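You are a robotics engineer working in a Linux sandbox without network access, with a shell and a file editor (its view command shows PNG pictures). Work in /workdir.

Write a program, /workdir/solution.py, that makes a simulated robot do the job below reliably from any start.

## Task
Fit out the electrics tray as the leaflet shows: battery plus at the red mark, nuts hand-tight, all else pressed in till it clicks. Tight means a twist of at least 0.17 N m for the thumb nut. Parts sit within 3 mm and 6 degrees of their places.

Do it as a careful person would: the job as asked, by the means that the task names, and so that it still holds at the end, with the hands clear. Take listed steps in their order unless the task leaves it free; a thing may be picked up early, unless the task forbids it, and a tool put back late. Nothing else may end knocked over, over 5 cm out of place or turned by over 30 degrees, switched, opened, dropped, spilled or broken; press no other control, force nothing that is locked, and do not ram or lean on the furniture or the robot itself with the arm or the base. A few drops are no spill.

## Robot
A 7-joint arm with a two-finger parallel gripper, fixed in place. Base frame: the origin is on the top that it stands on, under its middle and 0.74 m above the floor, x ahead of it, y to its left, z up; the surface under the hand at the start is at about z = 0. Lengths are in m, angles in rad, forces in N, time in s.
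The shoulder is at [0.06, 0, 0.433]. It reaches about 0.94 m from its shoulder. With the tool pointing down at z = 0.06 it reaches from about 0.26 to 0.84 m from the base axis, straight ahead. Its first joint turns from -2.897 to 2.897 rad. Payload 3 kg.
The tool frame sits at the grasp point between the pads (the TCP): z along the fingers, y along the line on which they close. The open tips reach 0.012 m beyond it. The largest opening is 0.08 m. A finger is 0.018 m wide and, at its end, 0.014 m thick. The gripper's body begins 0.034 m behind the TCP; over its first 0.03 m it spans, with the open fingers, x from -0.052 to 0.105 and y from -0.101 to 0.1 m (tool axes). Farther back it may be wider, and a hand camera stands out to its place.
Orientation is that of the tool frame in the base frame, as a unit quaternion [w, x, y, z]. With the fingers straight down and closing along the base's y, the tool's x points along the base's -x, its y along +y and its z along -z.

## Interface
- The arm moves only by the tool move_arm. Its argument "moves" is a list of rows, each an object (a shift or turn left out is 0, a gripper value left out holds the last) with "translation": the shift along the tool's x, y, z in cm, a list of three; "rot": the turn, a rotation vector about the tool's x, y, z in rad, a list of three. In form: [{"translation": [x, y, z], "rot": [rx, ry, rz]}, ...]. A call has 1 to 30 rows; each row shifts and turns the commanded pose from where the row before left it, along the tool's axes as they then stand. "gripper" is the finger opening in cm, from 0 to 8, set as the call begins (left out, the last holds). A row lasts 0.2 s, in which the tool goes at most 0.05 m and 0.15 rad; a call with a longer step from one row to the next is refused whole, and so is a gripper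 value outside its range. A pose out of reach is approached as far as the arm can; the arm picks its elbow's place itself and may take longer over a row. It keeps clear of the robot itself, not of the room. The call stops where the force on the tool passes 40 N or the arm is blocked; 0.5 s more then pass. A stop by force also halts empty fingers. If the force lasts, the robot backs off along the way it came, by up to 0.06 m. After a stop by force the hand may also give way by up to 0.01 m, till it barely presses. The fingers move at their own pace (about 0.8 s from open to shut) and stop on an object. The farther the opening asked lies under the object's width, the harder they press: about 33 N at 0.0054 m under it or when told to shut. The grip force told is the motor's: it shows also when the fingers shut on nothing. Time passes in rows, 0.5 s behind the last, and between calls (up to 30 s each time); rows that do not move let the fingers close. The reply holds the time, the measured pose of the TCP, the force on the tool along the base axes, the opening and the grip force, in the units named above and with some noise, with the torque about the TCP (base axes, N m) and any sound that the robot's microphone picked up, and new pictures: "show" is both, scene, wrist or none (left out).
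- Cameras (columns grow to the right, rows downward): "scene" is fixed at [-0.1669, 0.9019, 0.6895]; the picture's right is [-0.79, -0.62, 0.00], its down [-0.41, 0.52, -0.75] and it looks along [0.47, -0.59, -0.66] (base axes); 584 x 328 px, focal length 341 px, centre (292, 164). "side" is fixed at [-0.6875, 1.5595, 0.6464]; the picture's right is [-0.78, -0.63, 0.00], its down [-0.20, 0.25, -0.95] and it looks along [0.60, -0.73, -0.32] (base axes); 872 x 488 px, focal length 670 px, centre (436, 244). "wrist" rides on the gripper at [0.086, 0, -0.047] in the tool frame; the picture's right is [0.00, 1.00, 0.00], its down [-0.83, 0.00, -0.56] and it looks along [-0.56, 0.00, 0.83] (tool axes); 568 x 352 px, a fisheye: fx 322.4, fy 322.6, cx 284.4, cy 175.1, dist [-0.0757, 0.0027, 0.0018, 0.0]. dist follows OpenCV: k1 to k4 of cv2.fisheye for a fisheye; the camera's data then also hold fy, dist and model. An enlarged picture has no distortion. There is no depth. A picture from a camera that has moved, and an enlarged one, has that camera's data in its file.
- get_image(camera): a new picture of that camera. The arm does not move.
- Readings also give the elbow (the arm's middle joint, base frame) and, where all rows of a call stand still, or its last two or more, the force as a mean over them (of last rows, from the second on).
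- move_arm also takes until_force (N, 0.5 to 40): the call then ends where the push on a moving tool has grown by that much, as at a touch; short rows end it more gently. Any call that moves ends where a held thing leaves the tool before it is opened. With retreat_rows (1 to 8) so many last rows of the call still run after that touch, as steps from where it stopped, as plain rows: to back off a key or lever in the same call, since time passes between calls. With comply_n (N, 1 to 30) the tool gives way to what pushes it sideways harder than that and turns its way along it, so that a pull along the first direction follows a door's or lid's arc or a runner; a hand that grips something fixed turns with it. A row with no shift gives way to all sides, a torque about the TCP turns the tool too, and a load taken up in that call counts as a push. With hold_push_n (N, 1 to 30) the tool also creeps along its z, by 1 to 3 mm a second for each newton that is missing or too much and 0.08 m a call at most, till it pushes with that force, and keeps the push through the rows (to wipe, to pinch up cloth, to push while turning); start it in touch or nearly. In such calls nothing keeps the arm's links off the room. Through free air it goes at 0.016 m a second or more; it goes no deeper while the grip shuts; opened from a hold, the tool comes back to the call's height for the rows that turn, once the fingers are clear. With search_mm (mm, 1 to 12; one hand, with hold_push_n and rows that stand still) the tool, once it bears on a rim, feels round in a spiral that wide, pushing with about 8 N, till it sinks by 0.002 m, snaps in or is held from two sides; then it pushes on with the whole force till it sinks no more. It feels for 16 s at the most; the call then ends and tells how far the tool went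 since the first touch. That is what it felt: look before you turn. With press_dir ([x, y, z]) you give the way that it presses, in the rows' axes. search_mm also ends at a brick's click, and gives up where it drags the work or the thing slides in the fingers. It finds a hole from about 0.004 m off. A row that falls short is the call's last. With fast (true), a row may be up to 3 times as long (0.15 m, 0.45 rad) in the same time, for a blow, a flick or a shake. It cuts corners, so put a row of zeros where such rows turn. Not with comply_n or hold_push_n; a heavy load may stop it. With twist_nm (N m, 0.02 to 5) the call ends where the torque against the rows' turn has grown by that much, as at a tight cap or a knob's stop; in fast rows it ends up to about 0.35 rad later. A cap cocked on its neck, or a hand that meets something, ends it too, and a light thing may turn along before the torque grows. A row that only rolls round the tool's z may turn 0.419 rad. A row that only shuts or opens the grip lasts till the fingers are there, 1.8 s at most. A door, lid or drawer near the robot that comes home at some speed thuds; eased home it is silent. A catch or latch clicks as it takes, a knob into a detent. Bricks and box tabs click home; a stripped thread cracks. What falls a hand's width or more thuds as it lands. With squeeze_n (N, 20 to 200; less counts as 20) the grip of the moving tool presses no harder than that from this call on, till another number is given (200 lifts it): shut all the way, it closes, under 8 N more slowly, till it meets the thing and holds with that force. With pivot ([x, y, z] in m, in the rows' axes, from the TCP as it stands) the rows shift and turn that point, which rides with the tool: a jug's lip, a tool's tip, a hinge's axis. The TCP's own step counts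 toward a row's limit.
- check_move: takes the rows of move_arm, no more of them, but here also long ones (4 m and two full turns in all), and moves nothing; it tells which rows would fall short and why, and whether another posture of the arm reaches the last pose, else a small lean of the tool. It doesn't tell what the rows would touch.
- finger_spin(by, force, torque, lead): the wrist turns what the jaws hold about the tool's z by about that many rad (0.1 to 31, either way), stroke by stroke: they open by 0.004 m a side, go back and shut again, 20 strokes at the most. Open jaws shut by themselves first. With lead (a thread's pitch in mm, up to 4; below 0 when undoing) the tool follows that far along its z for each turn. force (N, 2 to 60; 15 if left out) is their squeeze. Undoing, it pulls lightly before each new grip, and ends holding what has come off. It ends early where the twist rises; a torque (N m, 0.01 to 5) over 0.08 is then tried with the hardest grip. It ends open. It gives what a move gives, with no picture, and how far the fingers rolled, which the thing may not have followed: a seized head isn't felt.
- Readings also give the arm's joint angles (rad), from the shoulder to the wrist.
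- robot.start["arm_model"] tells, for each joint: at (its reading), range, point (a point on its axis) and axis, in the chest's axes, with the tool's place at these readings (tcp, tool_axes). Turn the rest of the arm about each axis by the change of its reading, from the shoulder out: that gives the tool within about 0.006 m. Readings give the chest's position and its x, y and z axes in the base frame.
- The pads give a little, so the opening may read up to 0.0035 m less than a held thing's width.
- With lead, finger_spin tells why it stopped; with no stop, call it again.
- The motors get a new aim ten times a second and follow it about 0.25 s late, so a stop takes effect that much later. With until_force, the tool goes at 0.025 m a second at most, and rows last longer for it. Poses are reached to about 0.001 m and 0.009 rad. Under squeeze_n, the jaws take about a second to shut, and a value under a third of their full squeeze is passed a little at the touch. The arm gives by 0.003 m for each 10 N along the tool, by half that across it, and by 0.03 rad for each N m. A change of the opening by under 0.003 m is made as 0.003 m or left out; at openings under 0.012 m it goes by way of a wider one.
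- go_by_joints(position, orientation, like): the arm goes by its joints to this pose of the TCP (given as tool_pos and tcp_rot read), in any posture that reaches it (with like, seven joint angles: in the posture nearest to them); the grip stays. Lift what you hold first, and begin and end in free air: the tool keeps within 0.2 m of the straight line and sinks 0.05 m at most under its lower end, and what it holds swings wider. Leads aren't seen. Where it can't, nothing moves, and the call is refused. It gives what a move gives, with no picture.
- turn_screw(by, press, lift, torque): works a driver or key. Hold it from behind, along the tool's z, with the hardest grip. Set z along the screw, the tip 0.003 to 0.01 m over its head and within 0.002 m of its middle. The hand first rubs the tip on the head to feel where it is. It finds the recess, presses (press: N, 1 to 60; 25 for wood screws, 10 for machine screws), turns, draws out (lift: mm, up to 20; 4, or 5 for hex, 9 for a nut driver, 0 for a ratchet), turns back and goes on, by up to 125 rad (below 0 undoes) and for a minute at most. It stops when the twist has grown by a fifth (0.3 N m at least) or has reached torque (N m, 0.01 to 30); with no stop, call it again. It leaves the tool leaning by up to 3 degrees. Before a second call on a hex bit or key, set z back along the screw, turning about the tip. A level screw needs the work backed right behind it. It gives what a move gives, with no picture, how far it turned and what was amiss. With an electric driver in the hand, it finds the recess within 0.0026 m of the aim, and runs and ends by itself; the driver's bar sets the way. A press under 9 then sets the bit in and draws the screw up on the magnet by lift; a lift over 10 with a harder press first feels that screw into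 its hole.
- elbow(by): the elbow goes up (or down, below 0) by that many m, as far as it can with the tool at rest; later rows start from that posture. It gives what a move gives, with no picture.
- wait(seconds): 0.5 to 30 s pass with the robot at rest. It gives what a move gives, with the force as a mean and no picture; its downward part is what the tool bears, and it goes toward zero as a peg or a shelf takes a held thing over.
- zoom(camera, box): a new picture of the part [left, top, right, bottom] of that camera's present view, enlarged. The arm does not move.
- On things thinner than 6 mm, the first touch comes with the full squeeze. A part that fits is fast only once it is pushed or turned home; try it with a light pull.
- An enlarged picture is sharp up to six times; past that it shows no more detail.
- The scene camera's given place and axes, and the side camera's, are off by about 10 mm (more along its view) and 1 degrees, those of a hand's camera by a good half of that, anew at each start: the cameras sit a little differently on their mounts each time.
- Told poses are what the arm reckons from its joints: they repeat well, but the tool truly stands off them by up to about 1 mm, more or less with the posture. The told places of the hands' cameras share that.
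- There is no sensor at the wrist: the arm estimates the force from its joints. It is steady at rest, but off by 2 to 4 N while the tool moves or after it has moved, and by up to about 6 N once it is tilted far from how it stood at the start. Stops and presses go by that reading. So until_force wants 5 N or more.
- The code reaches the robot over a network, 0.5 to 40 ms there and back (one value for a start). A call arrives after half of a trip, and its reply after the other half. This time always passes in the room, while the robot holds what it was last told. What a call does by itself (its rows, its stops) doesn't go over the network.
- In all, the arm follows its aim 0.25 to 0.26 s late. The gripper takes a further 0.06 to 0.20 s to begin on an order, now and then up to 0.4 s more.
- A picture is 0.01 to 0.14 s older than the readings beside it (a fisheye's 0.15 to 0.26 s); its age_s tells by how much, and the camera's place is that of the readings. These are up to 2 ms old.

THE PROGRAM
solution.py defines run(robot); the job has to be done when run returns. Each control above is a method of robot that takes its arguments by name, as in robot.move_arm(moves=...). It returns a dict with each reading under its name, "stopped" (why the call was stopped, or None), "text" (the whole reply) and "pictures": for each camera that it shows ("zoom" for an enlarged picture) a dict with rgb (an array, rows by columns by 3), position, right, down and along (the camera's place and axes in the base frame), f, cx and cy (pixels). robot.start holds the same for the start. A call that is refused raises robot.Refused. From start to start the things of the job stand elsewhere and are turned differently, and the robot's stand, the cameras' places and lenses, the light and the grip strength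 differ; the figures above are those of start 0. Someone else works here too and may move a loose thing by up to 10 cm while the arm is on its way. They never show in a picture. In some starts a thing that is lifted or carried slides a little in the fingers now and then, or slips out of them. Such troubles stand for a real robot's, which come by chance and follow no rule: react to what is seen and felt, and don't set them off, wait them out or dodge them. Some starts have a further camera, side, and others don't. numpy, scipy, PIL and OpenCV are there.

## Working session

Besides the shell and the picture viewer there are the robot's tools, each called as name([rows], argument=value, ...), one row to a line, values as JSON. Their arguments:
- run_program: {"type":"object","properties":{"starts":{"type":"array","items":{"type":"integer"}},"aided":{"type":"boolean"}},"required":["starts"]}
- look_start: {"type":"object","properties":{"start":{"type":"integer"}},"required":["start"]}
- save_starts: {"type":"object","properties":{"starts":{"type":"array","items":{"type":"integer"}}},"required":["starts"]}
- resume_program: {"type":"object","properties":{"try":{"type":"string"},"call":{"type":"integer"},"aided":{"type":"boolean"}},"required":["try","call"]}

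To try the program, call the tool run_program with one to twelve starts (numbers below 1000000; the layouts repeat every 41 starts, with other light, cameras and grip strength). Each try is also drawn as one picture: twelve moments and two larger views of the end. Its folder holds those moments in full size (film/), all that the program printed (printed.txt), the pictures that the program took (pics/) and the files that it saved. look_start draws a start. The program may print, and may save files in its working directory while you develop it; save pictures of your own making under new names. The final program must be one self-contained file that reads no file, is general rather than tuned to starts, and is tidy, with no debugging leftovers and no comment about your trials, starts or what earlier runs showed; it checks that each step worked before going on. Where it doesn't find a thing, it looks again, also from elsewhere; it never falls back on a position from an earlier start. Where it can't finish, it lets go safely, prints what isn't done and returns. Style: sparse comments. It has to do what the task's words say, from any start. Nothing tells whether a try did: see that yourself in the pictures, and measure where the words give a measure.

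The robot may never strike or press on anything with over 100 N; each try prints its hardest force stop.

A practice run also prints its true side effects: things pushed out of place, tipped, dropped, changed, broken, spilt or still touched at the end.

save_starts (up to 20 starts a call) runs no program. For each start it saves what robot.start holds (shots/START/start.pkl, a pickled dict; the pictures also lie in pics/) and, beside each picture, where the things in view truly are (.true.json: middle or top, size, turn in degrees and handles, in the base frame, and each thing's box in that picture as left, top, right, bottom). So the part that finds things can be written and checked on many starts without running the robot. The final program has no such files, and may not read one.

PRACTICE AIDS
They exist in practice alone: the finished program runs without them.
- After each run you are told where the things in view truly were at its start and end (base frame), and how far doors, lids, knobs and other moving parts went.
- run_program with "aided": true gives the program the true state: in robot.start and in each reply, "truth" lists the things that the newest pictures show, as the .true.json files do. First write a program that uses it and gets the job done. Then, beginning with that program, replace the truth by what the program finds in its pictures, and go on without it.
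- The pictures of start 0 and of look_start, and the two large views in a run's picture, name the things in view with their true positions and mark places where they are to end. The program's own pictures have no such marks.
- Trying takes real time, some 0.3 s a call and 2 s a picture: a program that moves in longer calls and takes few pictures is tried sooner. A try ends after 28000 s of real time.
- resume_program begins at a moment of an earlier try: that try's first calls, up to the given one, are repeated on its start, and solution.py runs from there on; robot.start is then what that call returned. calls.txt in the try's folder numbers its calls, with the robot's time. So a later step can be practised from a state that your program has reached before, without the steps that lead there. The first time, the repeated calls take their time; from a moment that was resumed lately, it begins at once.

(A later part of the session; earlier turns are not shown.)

```bash
cd /workdir; cat src/50_station.py src/60_planning.py
```

```text
# ---------------------------------------------------------------- moving about and looking

BERTH = 22.0


class Station:
    """The arm and its camera at the bench."""

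    def __init__(self, robot):
        self.robot = robot
        self.arm = Arm(robot)
        self.joints = self.arm.joints
        self.lens = robot.start['pictures']['wrist']
        self.mount = inv(self.arm.told) @ View([self.lens], None, 0).mount
        self.correction = np.eye(4)
        self.gains = np.ones(3, np.float32)
        self.fixed = STAND
        self.loose = Boxes()
        self.load = Boxes()

    def obstacles(self):
        return self.fixed + self.loose

    def arm_clearance(self, q, obstacles=None):
        centres, radii = self.joints.balls(q)
        obstacles = self.obstacles() if obstacles is None else obstacles
        return (obstacles.distance(carry(self.arm.base, centres)).min(-1) - radii).min(-1)

    def posture(self, T, also=(), obstacles=None, margin=12):
        """The easiest clear posture at T from which the other poses can be reached, and its strain."""
        to_base = inv(self.arm.base)
        q = self.joints.postures(to_base @ T)
        strain = self.joints.strain(q)
        for _ in range(5):
            if not len(q) or strain.min() > 3:
                break
            best = strain.argmin()
            way = [q[best]]
            for other in also:
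                way.append(self.joints.follow(way[-1], to_base @ other))
                if way[-1] is None or self.joints.slack(way[-1]) < 0.04:
                    break
            else:
                if self.arm_clearance(np.array(way), obstacles).min() > margin:
                    return way[-1], float(self.joints.strain(np.array(way)).max())
            keep = abs(q - q[best]).max(1) > 0.35
            q, strain = q[keep], strain[keep]
        return None, np.inf

    def gaps(self, q):
        """The room round the hand and round the arm's links in each posture."""
        movers = fingers(self.arm.width, self.arm.width) + HAND + self.load
        T = self.arm.base @ self.joints.forward(q)
        return clearance(movers, T, self.obstacles(), BERTH).min(1), np.minimum(self.arm_clearance(q), BERTH)

    def hazard(self, a, b):
        """The cost of swinging between two postures: for passing close to things, and for carrying a load high."""
        length = abs(b - a).max()
        count = 6 + max(14 * length, norm(self.joints.forward(a) - self.joints.forward(b)).sum() / 25)
        q = a + np.linspace(0, 1, int(count))[:, None] * (b - a)
        hand, links = self.gaps(q)
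        if hand.min() < min(hand[0], hand[-1], 7) - 1.5 or links.min() < min(links[0], links[-1], 14) - 3:
            return np.inf
        p = self.joints.forward(q)[:, :3, 3]
        due = np.minimum(hand[0] + 0.15 * norm(p - p[0]), hand[-1] + 0.15 * norm(p - p[-1]))
        height = bool(len(self.load.h)) * max(p[:, 2].mean() - 80, 0)
        return 0.5 * (np.minimum(due, BERTH) - hand - 1).clip(0).max() + length * height / 100

    def raised(self, q, height):
        T = self.arm.base @ self.joints.forward(q)
        if T[2, 3] >= height:
            return q
        outward = unit((T[:3, 3] - self.arm.base[:3, 3]) * (1, 1, 0))
        for out in (0, 50, 110, -60):
            up = self.joints.follow(q, inv(self.arm.base) @ shifted(T, UP * (height - T[2, 3]) + outward * out))
            if up is not None and self.joints.slack(up) > 0.02:
                return up
        return q

    def stopovers(self, ends):
        ends = [*ends, ends.mean(0)]
        stops = [self.raised(end, height) for end in ends for height in (115, 150, 200, 280, 380)]
        for end, (shoulder, elbow) in itertools.product(ends, ((0, 2.1), (-0.45, 2.4))):
            stops += [np.r_[end[0], shoulder, 0, elbow, end[4:]], np.r_[end[0], shoulder, 0, elbow, 0, 1.1, end[6]]]
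        stops = np.unique(stops, axis=0)
        return stops[np.minimum(*self.gaps(stops)) > 7]

    def travel(self, T, q):
        """Goes through free air to T, which the posture q reaches, as low as is safe."""
        stops = np.array([self.arm.q, q])
        if self.hazard(*stops) > 0.8:
            stops = np.r_[stops, self.stopovers(stops)]
        costs = abs(stops[:, None] - stops).max(-1) + 0.5
        known = set()
        while True:
            onward = dijkstra(np.where(costs < np.inf, costs, 0), indices=1, return_predecessors=True)[1]
            if onward[0] < 0:
                raise Trouble('there is no clear way to a place')
            way = [0]
            while way[-1] != 1:
                way.append(onward[way[-1]])
            legs = [leg for leg in zip(way, way[1:]) if leg not in known]
            if not legs:
                break
            for i, j in legs:
                costs[i, j] = costs[j, i] = costs[i, j] + self.hazard(stops[i], stops[j])
                known |= {(i, j), (j, i)}
        for i in way[1:-1]:
            self.arm.swing(stops[i])
        self.arm.swing(q, T)

    def camera(self, T):
        return T @ self.mount @ self.correction

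    def zoom(self, boxes):
        self.arm.rest()
        pictures = [self.robot.zoom(camera='wrist', box=box)['pictures']['zoom'] for box in boxes]
        return self.register(View(pictures, self.arm.told, self.arm.width))

    def register(self, view):
        view.T = self.arm.base @ view.mount @ self.correction
        view.gains = self.gains
        view.blockers = fingers(view.opening, view.opening).at(self.arm.base @ view.told)
        return view

    def shoot(self, points, grain=0.5):
        """A view that takes in the points, with pixels of at most about grain mm."""
        p = carry(inv(self.camera(self.arm.T)), points)
        xy = np.clip(p[:, :2] / np.maximum(p[:, 2:], 10), (-0.7, -0.58), (0.7, 0.5))
        lo, extent = xy.min(0), np.maximum(np.ptp(xy, axis=0), 0.05)
        counts = np.ceil(extent / (540 * grain / max(p[:, 2].mean(), 40)))
        half = max(0.525 * (extent / counts).max(), 0.14)
        boxes = []
        for tile in grid(*map(range, counts.astype(int))):
            corners = lo + extent * (tile + 0.5) / counts + half * grid((-1, 1), (-1, 1))
            theta = np.arctan(norm(corners))
            radius = theta * (1 + self.lens['dist'][0] * theta ** 2) * self.lens['f']
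            uv = unit(corners) * radius[:, None] + (self.lens['cx'], self.lens['cy'])
            u, v = np.clip(uv, 0, self.lens['rgb'].shape[1::-1]).round().T
            boxes.append([int(u[:2].max()), int(v[::2].max()), int(u[2:].min()), int(v[1::2].min())])
        view = self.zoom(boxes)
        view.middle = np.mean(points, 0)
        return view

    def relate(self, view, blockers=Boxes()):
        """Sets the view right by the bench's edges in it; returns the correction."""
        patch = Patch(view, view.middle, 600, 'bright', blockers=blockers)
        drift = inv(fit(BENCH, [patch], np.eye(4), [0.8] * 3 + [0.002] * 3, (2, 1.5, 1, 0.7), view.middle))
        view.T, view.blockers = drift @ view.T, view.blockers.at(drift)
        return drift

    def viewpoint(self, target, distance, bearing, slant=0.55, freedom=0.8):
        """A clear pose from which the camera sees the target from about this bearing and slant."""
        turn, lower, above, far = grid(steps(freedom, 0.2), (0, -0.15, 0.2), (0.15, 0, 0.3), (1, 1.25, 1.55, 2)).T
        R = tool(bearing + turn + PI, 0.6 - slant - lower - above)
        sight = (rot(2, bearing + turn) @ rot(1, slant + lower))[:, :, 2]
        eyes = target + sight * (distance * far)[:, None]
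        T = pose(eyes - R @ self.mount[:3, 3], R)
        cost = abs(turn) + 1.5 * abs(lower) + 2 * abs(above - 0.15) + 1.5 * (far - 1)
        obstacles = self.obstacles()
        movers = fingers(self.arm.width, self.arm.width) + HAND + self.load
        cost += 9 * (clearance(movers, T, obstacles, 25).min(1) < 25)
        cost += 2 * obstacles.hide(target + sight * 22, eyes)
        best = (8, None, None)
        for i in np.argsort(cost):
            if cost[i] >= best[0]:
                break
            q, strain = self.posture(T[i], margin=25)
            best = min(best, (cost[i] + strain, T[i], q), key=lambda item: item[0])
        if best[1] is None:
            raise Trouble('no place to look from')
        return best[1:]

    def find_tray(self):
        def overlook(azimuth):
            T = pose(rot(2, azimuth) @ (390, 0, 400), tool(azimuth, 0.45))
            self.arm.swing(self.posture(T)[0], T)

        if self.arm.T[2, 3] < 330:
            self.arm.nudge(UP * (330 - self.arm.T[2, 3]))
        for azimuth in (0.2, 0.9, -0.6, -1.4, 1.6):
            overlook(azimuth)
            for T in tray_candidates(self.zoom([[0, 0, *self.lens['rgb'].shape[1::-1]]])):
                if 250 < norm(T[:2, 3]) < 700 and T[0, 3] > 0:
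                    overlook(np.arctan2(T[1, 3], T[0, 3]))
                    T, share = tray_in(self.shoot(carry(T, TRAY_CORNERS), 1), T)
                    if share > 0.4:
                        return self.set_board(T)
        raise Trouble('the tray was not found')

    def set_board(self, T):
        """T is the board's pose in the robot's frame."""
        middle = carry(T, [TRAY_MIDDLE])[0]
        R = rot(2, np.arctan2(T[1, 0], T[0, 0]))
        self.arm.base = inv(pose((middle - R @ TRAY_MIDDLE) * (1, 1, 0), R))
        self.nominal = self.arm.base
        self.stand = STAND.at(self.arm.base)
        self.fixed = GROUND + FITTINGS + ROOM + self.stand

    def survey(self, turn=0.0):
        """Views of the whole bench, from both sides."""
        views = []
        for x, bearing in ((-330, 0), (-330, PI), (0, PI), (0, 0), (330, PI), (330, 0)):
            try:
                self.travel(*self.viewpoint(np.array([x, 20.0, 10]), 400, bearing + turn, 0.45))
            except Trouble:
                continue
            views.append(self.shoot(grid((x - 200, x + 200), (-230, 245), [10]), 0.55))
        return views

    def calibrate(self):
        """Finds the camera's true place on the hand and the board's on the table; returns a survey."""
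        views, trays = [], []
        for bearing in (-PI / 2, PI, PI / 2, 0, 2.4, -0.8, 0.8, -2.4):
            aside = rot(2, bearing)[:, 1] * 70 * (-1) ** len(views)
            try:
                self.travel(*self.viewpoint(TRAY_MIDDLE + aside, 280, bearing, 0.45, 0.4))
            except Trouble:
                continue
            view = self.shoot(TRAY_CORNERS)
            T, share = tray_in(view, np.eye(4))
            if share > 0.4:
                views.append(view)
                trays.append(inv(view.T) @ T)
            if len(views) == 4:
                break
        if len(views) < 3:
            raise Trouble('the tray could not be measured')

        def board(x):
            return pose((x[6], x[7], 0), rot(2, x[8]))

        def place(x):
            return inv(self.arm.base @ np.array([view.mount for view in views]) @ moved(np.eye(4), x)) @ board(x)

        def adopt(x):
            self.correction = moved(np.eye(4), x)
            self.set_board(inv(self.arm.base) @ board(x))
            for view in views:
                self.register(view)
            x[6:] = 0

        spread = np.array([6, 6, 12, 0.015, 0.015, 0.015, 30, 30, 0.1])
        probes = TRAY_MIDDLE + grid((-90, 90), (-50, 50), [0])
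        x = np.zeros(9)
        for _ in range(3):
            miss = [carry(place(x + d), probes).ravel() for d in np.r_[[0 * x], np.diag(spread * 1e-3)]]
            J, r = np.transpose(miss[1:] - miss[0]) * 1e3, miss[0] - carry(np.array(trays), probes).ravel()
            x += np.linalg.solve(J.T @ J + np.eye(9), -J.T @ r - x / spread) * spread
        adopt(x)
        self.gains = white_balance(views)
        survey = self.survey()
        views += survey
        patches = [Patch(view, view.middle, 600, 'bright') for view in views]
        adopt(align(BENCH, patches, place, spread, (5, 4, 3, 2, 1.5, 1, 0.7), x))
        return survey


# ---------------------------------------------------------------- choosing grips

STEP = 3.0
HOVER = 30.0
FLOOR = Boxes.block(2000, 2000, (-40, 0))


def pinches(kind, T, skewed):
    """Lines to close the fingers on: the line, the normal of the faces that it meets, and the skew between them."""
    R = T[:3, :3]
    normals = list(R.T)
    if kind.round:
        level = unit(np.cross(R[:, 2], UP)) if abs(R[2, 2]) < 0.999 else R[:, 0]
        normals = [R[:, 2]] + [spin(R[:, 2] * a) @ level for a in around(24)[:12]]
    if not skewed:
        return [(n, n, 0.0) for n in normals if abs(n[2]) < 0.4]
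    lines = []
    for n in normals[:2] if kind.round and abs(R[2, 2]) < 0.8 else normals:
        for turn, roll in grid(steps(0.6, 0.2), steps(0.22, 0.11)):
            line = (rot(2, np.arctan2(n[1], n[0]) + turn) @ rot(1, roll))[:, 0]
            skew = angle_between(line, n)
            if 0.05 < skew < np.clip(14 / kind.radius, 0.25, 0.8) and not (turn and kind.round and abs(R[2, 2]) > 0.8):
                lines.append((line, n, skew))
    return lines


class Grips:
    """Ways to pinch a part that lies at T: the tool's poses in the part's frame (G) and in the board's (P)."""
    PAD = grid(np.arange(-8.5, 9), [0], np.arange(-8.5, TIP))

    def __init__(self, part, T, obstacles, skewed):
        kind = part.kind
        tilts = steps(0.7, 0.35) if skewed else steps(1.05, 0.0875 if kind.radius < 18 and not kind.round else 0.131)
        found = [self.on_line(kind, T, tilts, *pinch) for pinch in pinches(kind, T, skewed)]
        found = [item for item in found if item] or [(np.zeros((0, 4, 4)), [], [], [])]
        self.G, self.width, self.cost, self.flush = (np.concatenate(column) for column in zip(*found))
        self.P, self.obstacles = T @ self.G, obstacles
        self.room, self.ways = np.full(len(self.G), np.nan), np.tile(UP, (len(self.G), 1))
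        pinned = clearance(kind.boxes, shifted(T, np.outer((0, 6, 14, 24), UP)), obstacles).min(1)
        self.cost += 3 * (pinned[1:].min() < min(pinned[0], 0) - 1.5)
        for P in part.failed:
            self.cost += 2.5 * (abs(self.P - P)[:, :3, 1:3].max((1, 2)) < 0.2) * (norm(self.P[:, :3, 3] - P[:3, 3]) < 6)

    def access(self, index):
        """The cost of getting the fingers into these grips, from above or else along their length."""
        new = np.unique(index[np.isnan(self.room[index])])
        self.room[new] = passage(self.P[new], self.width[new], UP, self.obstacles)
        new = new[(self.room[new] > 1.5) & (self.P[new, 2, 2] > -0.95)]
        along = passage(self.P[new], self.width[new], -self.P[new, :3, 2], self.obstacles) + 0.7
        new, along = new[along < self.room[new]], along[along < self.room[new]]
        self.room[new], self.ways[new] = along, -self.P[new, :3, 2]
        return self.room[index]

    def on_line(self, kind, T, tilts, line, normal, skew):
        corners = carry(T, kind.corners)
        reach = corners @ line
        width = np.ptp(reach)
        if width > 68:
            return None
        middle = kind.middle(T)
        middle = middle + line * ((reach.max() + reach.min()) / 2 - middle @ line)
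        endwise = abs(normal @ T[:3, 2]) > 0.9
        first = T[:3, 0] if endwise else T[:3, 2]
        plane = np.array([first, np.cross(normal, first)])
        half = abs(plane @ T[:3, :3]) @ kind.core
        if endwise:
            half = np.minimum(half, np.maximum(abs(kind.corners[kind.corners[:, 2] < 0.1, :2]).max(0), 2.3))
        if kind.round:
            half = 0.8 * half if endwise else np.array([kind.core[2], 3])
        down = unit(line * line[2] - UP)
        side = np.cross(line, down)
        wide, tall = half @ abs(plane @ side), half @ abs(plane[:, 2])
        top = middle[2] + tall
        levels = np.linspace(max(corners[:, 2].min() + 0.7, top - 24), top - 2.2, int(np.clip(2 * tall, 3, 9)))
        offsets = np.unique(np.r_[np.linspace(-1, 1, 7 if skew else 11) * (wide + 7), 0])
        tilt, offset, level = grid(tilts, offsets, levels).T
        z = np.outer(np.cos(tilt), down) + np.outer(np.sin(tilt), side)
        R = np.stack([np.cross(line, z), np.broadcast_to(line, z.shape), z], -1)
        drop = abs(R[:, 2]) @ (9, width / 2 + 15, TIP)
        p = np.outer(offset, side) + np.outer((level + drop - middle[2]) / down[2], down)
        pad = ((plane @ R) @ self.PAD.T + (p @ plane.T)[..., None]).astype(np.float32)
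        touch = (abs(pad) < half[:, None]).all(1)
        area = touch.sum(1)
        lever = norm((pad * touch[:, None]).sum(2) / np.maximum(area, 1)[:, None] @ plane * (1, 1, 0.2))
        ample = min(2.4 * half.prod(), 260)
        cost = (0.45 * np.maximum(ample / np.maximum(area, 1), 1) + lever * (0.25 if kind is BATTERY else 0.04)
                + 0.5 * tilt ** 2 + 3 * abs(line[2]) + 0.7 * endwise + (1.5 + 4 * skew) * (skew > 0))
        keep = area > max(0.16 * ample, 7)
        G = inv(T) @ pose(middle + p[keep], R[keep])
        G = np.r_[G, G @ pose(R=rot(2, PI))]
        return G, np.full(len(G), round(width, 1)), np.tile(cost[keep], 2), np.full(len(G), not skew)


def tightness(gap):
    return np.where(gap > -0.8, 3 / np.clip(gap + 1, 0.2, 6) - 0.5, np.inf)


def passage(P, width, way, obstacles, ground=GROUND, length=HOVER, spare=1.0):
    """The cost of the hand's coming down to the poses P from the directions way, with its fingers just open."""
    cost = np.zeros(len(P))
    way = np.broadcast_to(way, (len(P), 3))
    for w in np.unique(width):
        jaws = fingers(w, w + 2 * spare)
        tips = Boxes(jaws.T[:2], jaws.h[:2])
        index = np.nonzero(np.broadcast_to(width, len(P)) == w)[0]
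        gap = np.full(len(index), 5.0)
        stages = [(tips, 0, obstacles, 0), (tips, 0, ground, None), (HAND, 0, obstacles + ground, 2), (jaws, 0, obstacles, 0)]
        stages += [(jaws, far, obstacles + ground, 0) for far in (4.5, 11, 20) if far < length]
        stages += [(jaws + HAND, far, obstacles + ground, 1) for far in np.arange(length, 8, -15)]
        for movers, far, things, margin in stages:
            gaps = clearance(movers, shifted(P[index], way[index] * far), things, 5 + (margin or 0)).min(1)
            gap = np.where(gaps > 0.2, gap, -1) if margin is None else np.minimum(gap, gaps - margin)
            cost[index] = tightness(gap)
            index, gap = index[gap > -0.8], gap[gap > -0.8]
    return cost


def cheapest(costs, extras, limit=np.inf, budget=6000):
    """The index with the least cost once the extra costs, which are slow to reckon, are added; and that cost."""
    order = np.argsort(costs)[:budget]
    best = None
    for first in range(0, len(order), 300):
        index = order[first:first + 300]
        total = costs[index]
        for extra in extras[:-1]:
            index, total = index[total < limit], total[total < limit]
            total = total + extra(index) if len(index) else total
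        for k in np.argsort(total):
            if total[k] >= limit:
                break
            cost = total[k] + extras[-1](index[k])
            if cost < limit:
                best, limit = index[k], cost
        if costs[order[first]] >= limit:
            break
    return best, limit if best is not None else np.inf
```

```bash
cd /workdir; cat src/62_planner.py src/70_lookout.py
```

```text
class Seat:
    """A place that takes a part from above. The part is clear of it while its foot is over entry."""

    def __init__(self, kind, x, y, foot, entry):
        self.kind, self.T, self.entry = kind, pose((x, y, foot)), entry
        self.clicks = kind not in (BATTERY, BAR, NUT)
        self.part, self.clicked, self.tries = None, False, 0

    def poses(self, G):
        """For each grip, the poses in which to let go of the part, and their costs."""
        ends = self.T @ pose(R=rot(2, around(24 if self.kind.round else self.kind.fold)))
        tilt = np.arccos(np.clip(-G[:, 2, 2], -1, 1))
        cost = np.where(tilt < 0.8, 4.5 * tilt + 3 * tilt ** 2, np.inf)
        if self.kind is NUT:
            cost = np.where(tilt < 0.1, cost + norm(G[:, :2, 3]), np.inf)
        return np.broadcast_to(ends, (len(G),) + ends.shape), np.outer(cost, np.ones(len(ends)))

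    def miss(self, T):
        """How far a part at T is from sitting here: sideways, upwards and by turn."""
        d = T[:3, 3] - self.T[:3, 3]
        turns = [angle_between(T[:3, 2], UP)]
        if not self.kind.round:
            turns = [norm(spin_of(rot(2, yaw) @ T[:3, :3])) for yaw in around(self.kind.fold)]
        return norm(d[:2]), d[2], min(turns)

    def takes(self, T):
        """Whether a part at T has entered far enough to be pressed home."""
        aside, _, turn = self.miss(T)
        return aside < 3.5 and T[2, 3] < self.entry - 1 and turn < (0.3 if self.clicks else 0.08)

    def has(self, T):
        aside, above, turn = self.miss(T)
        return aside < 2.5 and above < 2 and turn < 0.12


class Slot(Seat):
    """An empty holder, or a gap between sockets, that keeps a fuse upright while the hand takes a new grip."""

    def poses(self, G):
        yaw, lean, past = grid((0, PI), steps(0.2, 0.1), (0, 3.5)).T
        ends = pose(self.T[:3, 3] + 7 * UP, rot(2, yaw) @ rot(1, lean)) @ pose(-7 * UP)
        P = ends @ G[:, None]
        tips = P[..., 2, 3] + TIP * P[..., 2, 2] - abs(P[..., 2, :2]) @ (9, 24)
        lift = np.maximum(self.entry + 1.2 - past - tips, 0.8)
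        tilt = np.arccos(np.clip(-P[..., 2, 2], -1, 1))
        cost = 0.3 * np.maximum(lift - 2.5, 0) + 15 * lean ** 2 + tilt + 3 * (abs(G[:, None, 1, 1]) < 0.9)
        return shifted(ends, lift[..., None] * UP), np.where((lift < 7) & (tilt < 1.1), cost, np.inf)


class Part:
    """T is None while the part is lost or held. A sure part can be reached for without a closer look."""

    def __init__(self, kind):
        self.kind, self.T, self.G, self.seat = kind, None, None, None
        self.sure = False
        self.last = None
        self.moves = 0
        self.failed = []
        self.mirages = Boxes()

    def remoteness(self, seat):
        if self.T is None:
            return np.inf
        return norm(self.T[:3, 3] - seat.T[:3, 3]) + 150 * len(self.failed) - 900 * (self.moves > 0 or seat.takes(self.T))


class Plan:
    """A pinch (the tool at P, coming from the direction way) and the pose that the part ends in; or a push."""

    def __init__(self, cost=np.inf, **details):
        self.cost, self.goal, self.push = cost, None, None
        self.__dict__.update(details)


def cheaper(*plans):
    return min(plans, key=lambda plan: plan.cost)


def rest_poses(kind, G):
    """For each grip, the ways to set the part on a floor, and how far each is from ready to be fitted."""
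    ups = np.r_[EYE, -EYE[:2]] * np.ones((len(G), 1, 1))
    if kind.round:
        across = unit(np.cross(G[:, :3, 1], UP) + 1e-6 * G[:, :3, 0] * (1, 1, 0))
        ups = np.stack([across, -across, ups[:, 2]] + [-ups[:, 2]] * (kind is NUT), 1)
    left = np.where(abs(ups[..., 2]) > 0.5, 0.0, STEP + 1)
    if kind in FUSES.values():
        left = np.where(abs(ups[..., 0]) > 0.5, STEP + 3, np.inf)
    axis = np.cross(ups, UP) + 1e-9 * EYE[0]
    T = pose(R=spin((unit(axis) * angle_between(ups, UP)[..., None]).reshape(-1, 3)))
    T = shifted(T, -kind.middle(T) * (1, 1, 0) - np.outer(kind.lowest(T), UP))
    return T.reshape(len(G), -1, 4, 4), left


class Planner(Station):
    """Works out the next step for a part. Its goal is the seat, a slot, or a floor (None)."""

    def __init__(self, robot):
        super().__init__(robot)
        self.parts = []
        self.strains, self.slots = {}, {}

    def boxes(self, *without):
        return sum([p.kind.boxes.at(p.T) for p in self.parts if p.T is not None and p not in without], Boxes())

    def obstacles(self):
        return self.fixed + self.loose + self.boxes()

    def around(self, *without):
        return FITTINGS + ROOM + self.stand + self.boxes(*without)

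    def strain(self, P, way=UP):
        key = (*np.round(P[:3, 3] / 20), *np.round(P[:3, 1:3].ravel() * 14), *np.round(way * 3))
        if key not in self.strains:
            self.strains[key] = self.posture(P, [shifted(P, way * HOVER)], self.fixed)[1]
        return self.strains[key]

    def good_slots(self, part, seat):
        """The best free slots for a fuse, each with the cost of going on from there to the seat."""
        if (part, seat) not in self.slots:
            found = []
            for slot in (Slot(part.kind, *place) for place in SLOTS):
                if self.boxes().distance(slot.T[:3, 3] + 10 * UP).min(initial=99) > 6:
                    tilted = pose(slot.T[:3, 3] + 25 * UP, tool(around(2)[:, None], np.array([-0.6, 0.6]))).reshape(-1, 4, 4)
                    entering = min(passage(tilted, 19, UP, self.around(part)) + [self.strain(P) for P in tilted])
                    onward = self.pinch(part, slot.T, seat, limit=12, goals=[seat]).cost if entering < 8 else np.inf
                    found.append((entering + onward + 0.7 * (slot.T[2, 3] == PLATE_TOP), slot, onward))
            found.sort(key=lambda item: item[0])
            self.slots[part, seat] = [(slot, onward) for cost, slot, onward in found[:3] if cost < np.inf]
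        return self.slots[part, seat]

    def goals(self, part, seat):
        """The goals that lead towards the seat, and what is left to do after each."""
        slots = self.good_slots(part, seat) if seat and part.kind in FUSES.values() else []
        least = min([onward for _, onward in slots], default=0)
        return {**({seat: 0} if seat else {}), **{slot: STEP + onward - least for slot, onward in slots}, None: 0}

    def goal_costs(self, part, goal, G, without=()):
        """The part's end poses for each grip; their first costs; and the slower costs of room and of the arm's strain."""
        if goal:
            obstacles, length = self.around(part, *without), goal.entry + 12 - goal.T[2, 3]
            return (*goal.poses(G), lambda P, width: passage(P, width, UP, obstacles, length=length), self.strain)
        ends, left = rest_poses(part.kind, G)
        tilt = np.arccos(np.clip(-(ends[..., 2, :3] * G[:, None, :3, 2]).sum(-1), -1, 1))
        prior = np.where(tilt < 1.06, STEP + left + np.minimum(left, STEP) * 0.5 * part.moves + 0.4 * tilt ** 2, np.inf)
        return ends, prior, lambda P, width: passage(shifted(P, UP * 0.4), width, UP, Boxes(), FLOOR, 0), lambda P: 0.3

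    def choose(self, part, grips, goal, left, limit, without):
        """The best pairing of a grip with one of the part's poses at the goal."""
        ends, prior, room, strain = self.goal_costs(part, goal, grips.G, without)
        count = prior.shape[1]

        def tools(index):
            i, j = np.divmod(index, count)
            return ends[i, j] @ grips.G[i], grips.width[i]

        extras = [lambda index: grips.access(index // count), lambda index: room(*tools(index)),
                  lambda index: self.strain(grips.P[index // count], grips.ways[index // count]) + strain(tools(index)[0])]
        best, cost = cheapest((prior + left + grips.cost[:, None]).ravel(), extras, limit)
        if best is None:
            return Plan()
        i, j = divmod(best, count)
        return Plan(cost, part=part, P=grips.P[i], G=grips.G[i], width=grips.width[i], way=grips.ways[i],
                    flush=grips.flush[i], end=ends[i, j], goal=goal)

    def pinch(self, part, T, seat, without=(), limit=25.0, skew=True, goals=None):
        """The best way to take the part from T towards the seat, or out of the way if there is no seat."""
        goals = dict.fromkeys(goals, 0) if goals else self.goals(part, seat)
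        rebate = STEP + 1 if part.kind in FUSES.values() and T[2, 2] < 0.6 else 0
        best, limit = Plan(), limit + rebate
        for skewed in (False, True)[:1 + skew]:
            if best.cost < STEP + 5 + rebate:
                break
            grips = Grips(part, T, self.around(part, *without), skewed)
            for goal, left in goals.items():
                if len(grips.G) and (not skewed or not goal or goal.kind is COVER):
                    most = min(limit, best.cost, 12 + rebate if goal else np.inf)
                    best = cheaper(best, self.choose(part, grips, goal, left, most, without))
        best.cost -= rebate
        return best

    def ending(self, part, width, seat):
        """Where to take the part that is held."""
        best = Plan()
        for goal, left in self.goals(part, seat).items():
            ends, prior, room, strain = self.goal_costs(part, goal, part.G[None])
            P = ends[0] @ part.G
            prior = prior[0] + left + (0.1 * norm(P[:, :3, 0] - self.arm.T[:3, 0]) if goal else STEP)
            i, cost = cheapest(prior, [lambda i: room(P[i], width), lambda i: strain(P[i])], best.cost)
            if i is not None:
                best = Plan(cost, end=ends[0, i], goal=goal)
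        return best

    def free_spots(self, part, end, start, seat):
        """Places on a floor with room for the part, apart from each other, and their costs."""
        spots = floor_of((-440, 460, -260, 200), 20).reshape(-1, 3)
        size = norm(carry(end, part.kind.corners)[:, :2]).max()
        edge = rot(2, around(8))[:, :, 0] * (size + 10)
        flat = (ground_level(spots[:, None] + edge) == spots[:, 2:]).all(1)
        room = self.around(part).distance(spots + UP * 8).min(1) - size
        reach = norm(spots[:, :2] - self.arm.base[:2, 3])
        way = norm(spots - start) + (norm(spots - seat.T[:3, 3]) if seat else 0)
        cost = 20 / np.clip(room, 1, 70) + ((reach - 510) / 150) ** 2 + way / 500 + 0.5 * (spots[:, 2] == PLATE_TOP)
        cost[~flat | (room < 12)] = np.inf
        if not seat:
            cost += 3 * (spots[:, 2] == PLATE_TOP) + 3 * (norm(spots - start) < 110)
        found = []
        while len(found) < 14 and cost.min() < np.inf:
            found.append((spots[cost.argmin()], cost.min()))
            cost[norm(spots - found[-1][0]) < 55] = np.inf
        return found

    def free_spot(self, part, end, width, start, seat):
        """Where to set down the part, which end gives on a floor, so that the next step is easy."""
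        spots = self.free_spots(part, end, start, seat)
        T = np.reshape([pose(spot, rot(2, around(16))) @ end for spot, _ in spots], (-1, 4, 4))
        cost = np.repeat([c for _, c in spots], 16) + passage(shifted(T @ part.G, UP * 0.4), width, UP, self.around(part), spare=3)
        cost += [self.strain(P) if c < np.inf else 0 for P, c in zip(T @ part.G, cost)]
        if not np.isfinite(cost).any():
            raise Trouble('there is no free spot for the ' + part.kind.name)
        best, least = T[cost.argmin()], np.inf
        for looked in range(16 if seat else 0):
            i = cost.argmin()
            if cost[i] + max(1.5, 0.7 * looked) >= least or cost[i] == np.inf:
                break
            total = cost[i] + self.pinch(part, T[i], seat, limit=min(least - cost[i], 25), skew=False).cost
            best, least = (T[i], total) if total < least else (best, least)
            cost[i] = np.inf
            cost += 0.5 * (abs(T - T[i])[:, :3, :3].max((1, 2)) < 0.5) + 0.2 * (norm(T[:, :3, 3] - T[i, :3, 3]) < 40)
        return best

    def shove(self, part, seat, without=(), limit=25.0):
        """The best push with shut fingers that brings the part to where it can be pinched."""
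        kind, T = part.kind, part.T
        obstacles, corners = self.around(part, *without), carry(T, kind.corners)
        low, middle = corners[:, 2].min(), kind.middle(T)
        level = T[:3, abs(T[2, :3]).argmin()]
        best = Plan(limit)
        for heading in np.arctan2(level[1], level[0]) + around(4 if kind.radius > 40 else 8):
            d = rot(2, heading)[:, 0]
            far = np.arange(0, 100, 2.0)
            gaps = clearance(kind.boxes, shifted(T, np.outer(far, d) + UP), obstacles + GROUND).min(1)
            free = (gaps > min(gaps[0], 0.9) - 0.5) & (ground_level(middle + np.outer(far + 12, d)) >= low - 2)
            longest = far[np.cumprod(free).sum() - 1]
            yaw, tilt, height = grid(around(4), steps(0.7, 0.175), np.unique(np.minimum((1, 6, 11), np.ptp(corners[:, 2]) - 3.5))).T
            R = tool(heading + yaw, tilt)
            P = pose(middle * (1, 1, 0) + np.outer(low + height + abs(R[:, 2]) @ (9, 14, TIP), UP), R)
            P = shifted(P, -R[:, :, 2] * (1, 1, 0) * TIP - d * (middle @ d - (corners @ d).min() + 40))
            for _ in range(5):
                P = shifted(P, np.outer(clearance(fingers(0, 0), P, kind.boxes.at(T), 40).min(1) - 2.5, d))
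            ways = np.where(tilt[:, None], -R[:, :, 2], UP)
            cost = STEP + 2 + 2 * abs(tilt) + 0.05 * height + passage(P, 0, ways, obstacles, spare=0)
            done = 0
            for length in sorted({min(v, longest) for v in (12, 22, 34, 48, 66, 90)} - {0, 2, 4}):
                for part_way in np.arange(length + 2.5, done, -8):
                    cost = np.maximum(cost, STEP + 2 + passage(shifted(P, d * part_way), 0, UP, obstacles, length=0, spare=0))
                done = length
                i, total = cheapest(cost, [lambda i: self.strain(P[i], ways[i])], best.cost - 1)
                if i is None:
                    break
                total += length / 40
                total += self.pinch(part, shifted(T, d * length), seat, without, best.cost - total).cost
                if total < best.cost:
                    best = Plan(total, part=part, P=P[i], way=ways[i], push=d * (length + 2.5))
        return best if best.cost < limit else Plan()

    def next_step(self, part, seat, depth=0):
        """What to do next to get the part to the seat or out of the way: this may be to move another part."""
        best = self.pinch(part, part.T, seat)
        if best.cost < 10 + 2 * part.moves:
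            return best
        if depth == 0:
            best = cheaper(best, self.shove(part, seat, limit=min(best.cost, 25)))
        sites = [part.kind.middle(part.T)] + ([seat.T[:3, 3]] if seat else [])
        near = [(p.kind.boxes.at(p.T).distance(np.array(sites)).min(), p) for p in self.parts
                if p is not part and p.T is not None and not p.seat]
        near = [p for gap, p in sorted(near, key=lambda item: item[0]) if gap < 130][:5]
        for without in [[p] for p in near] + [near[:n] for n in range(2, len(near) + 1)]:
            limit = min(best.cost, 40) - (STEP + 2) * len(without)
            if depth > 1 or limit < 2 or (len(without) > 1 and best.cost < 20):
                break
            freed = self.pinch(part, part.T, seat, without, limit)
            if depth == 0 and min(best.cost, freed.cost) > 20 and (len(without) == len(near) or without[0] in near[:2]):
                freed = self.shove(part, seat, without, limit)
            if freed.cost < np.inf:
                plan = self.next_step(without[0], None, depth + 1)
                plan.cost += freed.cost + (STEP + 2) * (len(without) - 1) - 2
                best = cheaper(best, plan)
        return best


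SLOTS = ([(x + 10, y, PLATE_TOP, top) for x, y, _, _, top in FUSE_SOCKETS[:-1]]
         + [(x, y, BOARD_TOP, top) for x, y, _, _, top in HOLDERS[:6]])


def leaflet():
    """The seats, step by step."""
    def plugs(kinds, sockets):
        return [Seat(kind, x, y, PLATE_TOP, top) for kind, (x, y, *_, top) in zip(kinds, sockets)]

    return [plugs([FUSES[amps] for amps in (5, 10, 15, 10, 20, 30)], FUSE_SOCKETS)[::-1],
            [Seat(COVER, -58, -48, PLATE_TOP, 44)],
            plugs((RELAY, RELAY, FLASHER), SOCKETS[6:8] + [ROUND_SOCKET]),
            plugs((REGULATOR, IGNITION), SOCKETS[8:]),
            [Seat(BATTERY, -45, 58, PLATE_TOP, 49)],
            [Seat(BAR, -45, 67, 110, STUD_TOP)],
            [Seat(NUT, x, y, 120, STUD_TOP) for x, y in STUDS],
            [Seat(RED_CAP, -85, 49, 111, 119), Seat(BLACK_CAP, -5, 49, 111, 119)]]


# ---------------------------------------------------------------- keeping track of the parts

STOCK = ([BATTERY, COVER, IGNITION, FLASHER, REGULATOR, RELAY, RELAY, BAR, NUT, NUT, RED_CAP, BLACK_CAP]
         + [FUSES[amps] for amps in (30, 15, 10, 10, 20, 5)])
ANYWHERE = Boxes.span((-500, 500), (-200, 230), (0, 115))
LEAFLET = Boxes(ROOM.T[0], ROOM.h[0] - (0, 22, 0))


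def difference(kind, A, B):
    """How far apart two poses of a part put its corners."""
    return norm(carry(A, kind.corners)[:, None] - carry(B, kind.corners)).min(1).max()


class Lookout(Planner):
    def __init__(self, robot):
        super().__init__(robot)
        self.parts = [Part(kind) for kind in STOCK]
        self.inspected = None
        self.surveys = 0

    def look(self, points, grain=0.3):
        """A view of the points; the arm's frame is set right by it."""
        self.arm.base = self.nominal
        view = self.shoot(points, grain)
        self.arm.base = self.relate(view, self.boxes() + self.load.at(self.arm.T)) @ self.nominal
        return view

    def look_from(self, bearing, centre, distance, points, grain=0.3):
        try:
            self.travel(*self.viewpoint(centre, distance, bearing))
        except Trouble:
            return []
        return [self.look(points, grain)]

    def bearings(self):
        present = np.arctan2(self.arm.T[1, 0], self.arm.T[0, 0])
        roomy = 1 if self.arm.q[6] > -0.8 else -1
        return present + roomy * np.array([0, 2.1, 4.2, 1.0])

    def note(self, part, T, sure):
        part.T, part.last, part.sure = T, part.kind.middle(T), sure

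    def seek(self, part, views, region):
        """Searches the views for a part; a pose is offered only once till a close look has confirmed it."""
        find = search(part.kind, views, region, self.boxes() + part.mirages, LEAFLET + self.stand)
        if find and find.share > 0.42:
            self.note(part, find.T, find.share > 0.72 and find.resting)
            part.mirages += part.kind.boxes.at(find.T)

    def take_stock(self, views):
        for view in views:
            self.relate(view, self.boxes())
        for part in self.parts:
            if part.T is None:
                self.seek(part, views, TABLE)

    def survey_anew(self):
        self.loose, self.arm.base = ANYWHERE, self.nominal
        self.surveys += 1
        try:
            self.take_stock(self.survey(0.7 * (-1) ** self.surveys))
        finally:
            self.loose = Boxes()

    def hunt(self, part):
        """Looks for a lost part round its last place, then everywhere."""
        if part.last is not None:
            x, y, _ = centre = part.last * (1, 1, 0) + 20 * UP
            part.last, views = None, []
            self.loose = Boxes.block(260, 260, (0, 30 + 2 * part.kind.radius), x, y)
            for bearing in self.bearings():
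                if len(views) < 2:
                    views += self.look_from(bearing, centre, 300, centre + CORNERS * (140, 140, 0), 0.45)
            self.loose = Boxes()
            self.seek(part, views, (x - 135, x + 135, y - 135, min(y + 135, 260)))
        if part.T is None:
            self.survey_anew()
        if part.T is None:
            part.mirages = Boxes()
            raise Trouble('the %s was not found' % part.kind.name)

    def patches(self, part, views):
        kind = part.kind
        return patches_round(kind, views, kind.middle(part.T), kind.radius + 6, FITTINGS + self.boxes(part))

    def locate(self, part, views):
        """The part near the place where it is thought to be."""
        kind, known, patches = part.kind, self.boxes(part), self.patches(part, views)
        if not patches:
            return None
        x, y, _ = centre = kind.middle(part.T)
        far = 14 + kind.radius
        best = settle(kind, patches, part.T)
        for enough, attempt in ((0.85, lambda: search_near(kind, views, centre, 14, known)),
                                (0.72, lambda: search_by_colour(kind, views, (x - far, x + far, y - far, y + far), known, LEAFLET))):
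            if best.share < enough:
                best = max(best, attempt() or best, key=lambda find: find.score)
        return best

    def inspect(self, part):
        """Looks closely at a part from several sides; one that is not there counts as lost."""
        kind, centre, views, find = part.kind, part.kind.middle(part.T), [], None
        points = centre + CORNERS * (kind.radius + 22) * (1, 1, 0.5)
        for bearing in self.bearings():
            views += self.look_from(bearing, centre, 130 + 1.7 * kind.radius, points, 0.3 + kind.radius / 600)
            if len(views) > 1:
                find = self.locate(part, views)
                if len(views) > 2 or not find or not 0.4 < find.share < 0.7:
                    break
        if not find or find.share < 0.5:
            part.T, part.sure = None, False
            return
        self.note(part, find.T, True)
        self.inspected, part.mirages = part, Boxes()
        for other in self.parts:
            if other is not part and other.T is not None and not other.seat:
                patches = other.kind.boxes.at(other.T).distance(centre).min() < kind.radius + 25 and self.patches(other, views)
                find = patches and settle(other.kind, patches, other.T)
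                if find and find.share > 0.65:
                    self.note(other, find.T, other.sure)

    def sighted(self, part, views=None):
        """Tells whether the part lies as thought, by a look from where the hand is; small shifts are taken over."""
        kind = part.kind
        points = kind.middle(part.T) + CORNERS * (kind.radius + 20) * (1, 1, 0.4)
        patches = self.patches(part, views or [self.look(points, 0.3 + kind.radius / 400)])
        find = patches and refine(kind, patches, part.T, True, rise=0.05)
        if find and not find.hidden and find.share > 0.55 and difference(kind, find.T, part.T) < 4 + kind.radius / 20:
            self.note(part, find.T, True)
        else:
            part.sure = part is self.inspected and (not find or find.hidden or find.share > 0.38)
        return part.sure

    def in_hand(self, view, part, loose=False):
        """The grip on a held part as the view shows it, and the share of the part that bears it out."""
        kind, hand, held = part.kind, self.arm.T, inv(part.G)
        pads = fingers(self.arm.width - 1.2, self.arm.width).at(hand)
        patch = Patch(view, kind.middle(hand @ held), kind.radius + 16, kind.colour, 0.25, pads, kind.accent)
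        to_camera = inv(view.T) @ hand
        sight = unit((kind.middle(held) - inv(to_camera)[:3, 3]) * (1, 0, 1))
        axes = np.array([sight, EYE[1], np.cross(sight, EYE[1])])
        spread = np.array([0.3, 0.8, 1.5, 0.02, 0.06, 0.02]) * (1 + 3 * loose)

        def attempt(slide, turn, reaches):
            def place(x):
                return moved(shifted(held, slide), np.r_[x[:3] @ axes, x[3:] + EYE[1] * turn], kind.centre)

            found = place(align(kind.shape, [patch], lambda x: [to_camera @ place(x)], spread, reaches))
            good, due = support(kind.shape, [patch], hand @ found)
            return good / max(due, 1.5 * kind.radius) - 0.012 * difference(kind, found, held), found

        share, found = attempt(np.zeros(3), 0, (2, 1.5, 1, 0.7))
        if share < 0.7 or difference(kind, found, held) > 2:
            spread[0] = 1.5
            slides = [np.zeros(3)] + [d * far for d in (-hand[2, :3] * (1, 0, 1), EYE[0], -EYE[0]) for far in (3, 6)]
            other = max((attempt(slide, turn, (2.5, 1.5, 1, 0.7)) for slide in slides for turn in steps(0.4, 0.2)),
                        key=lambda item: item[0])
            if other[0] > share + 0.05:
                share, found = other
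        return (inv(found) if share > 0.4 else part.G), share
```

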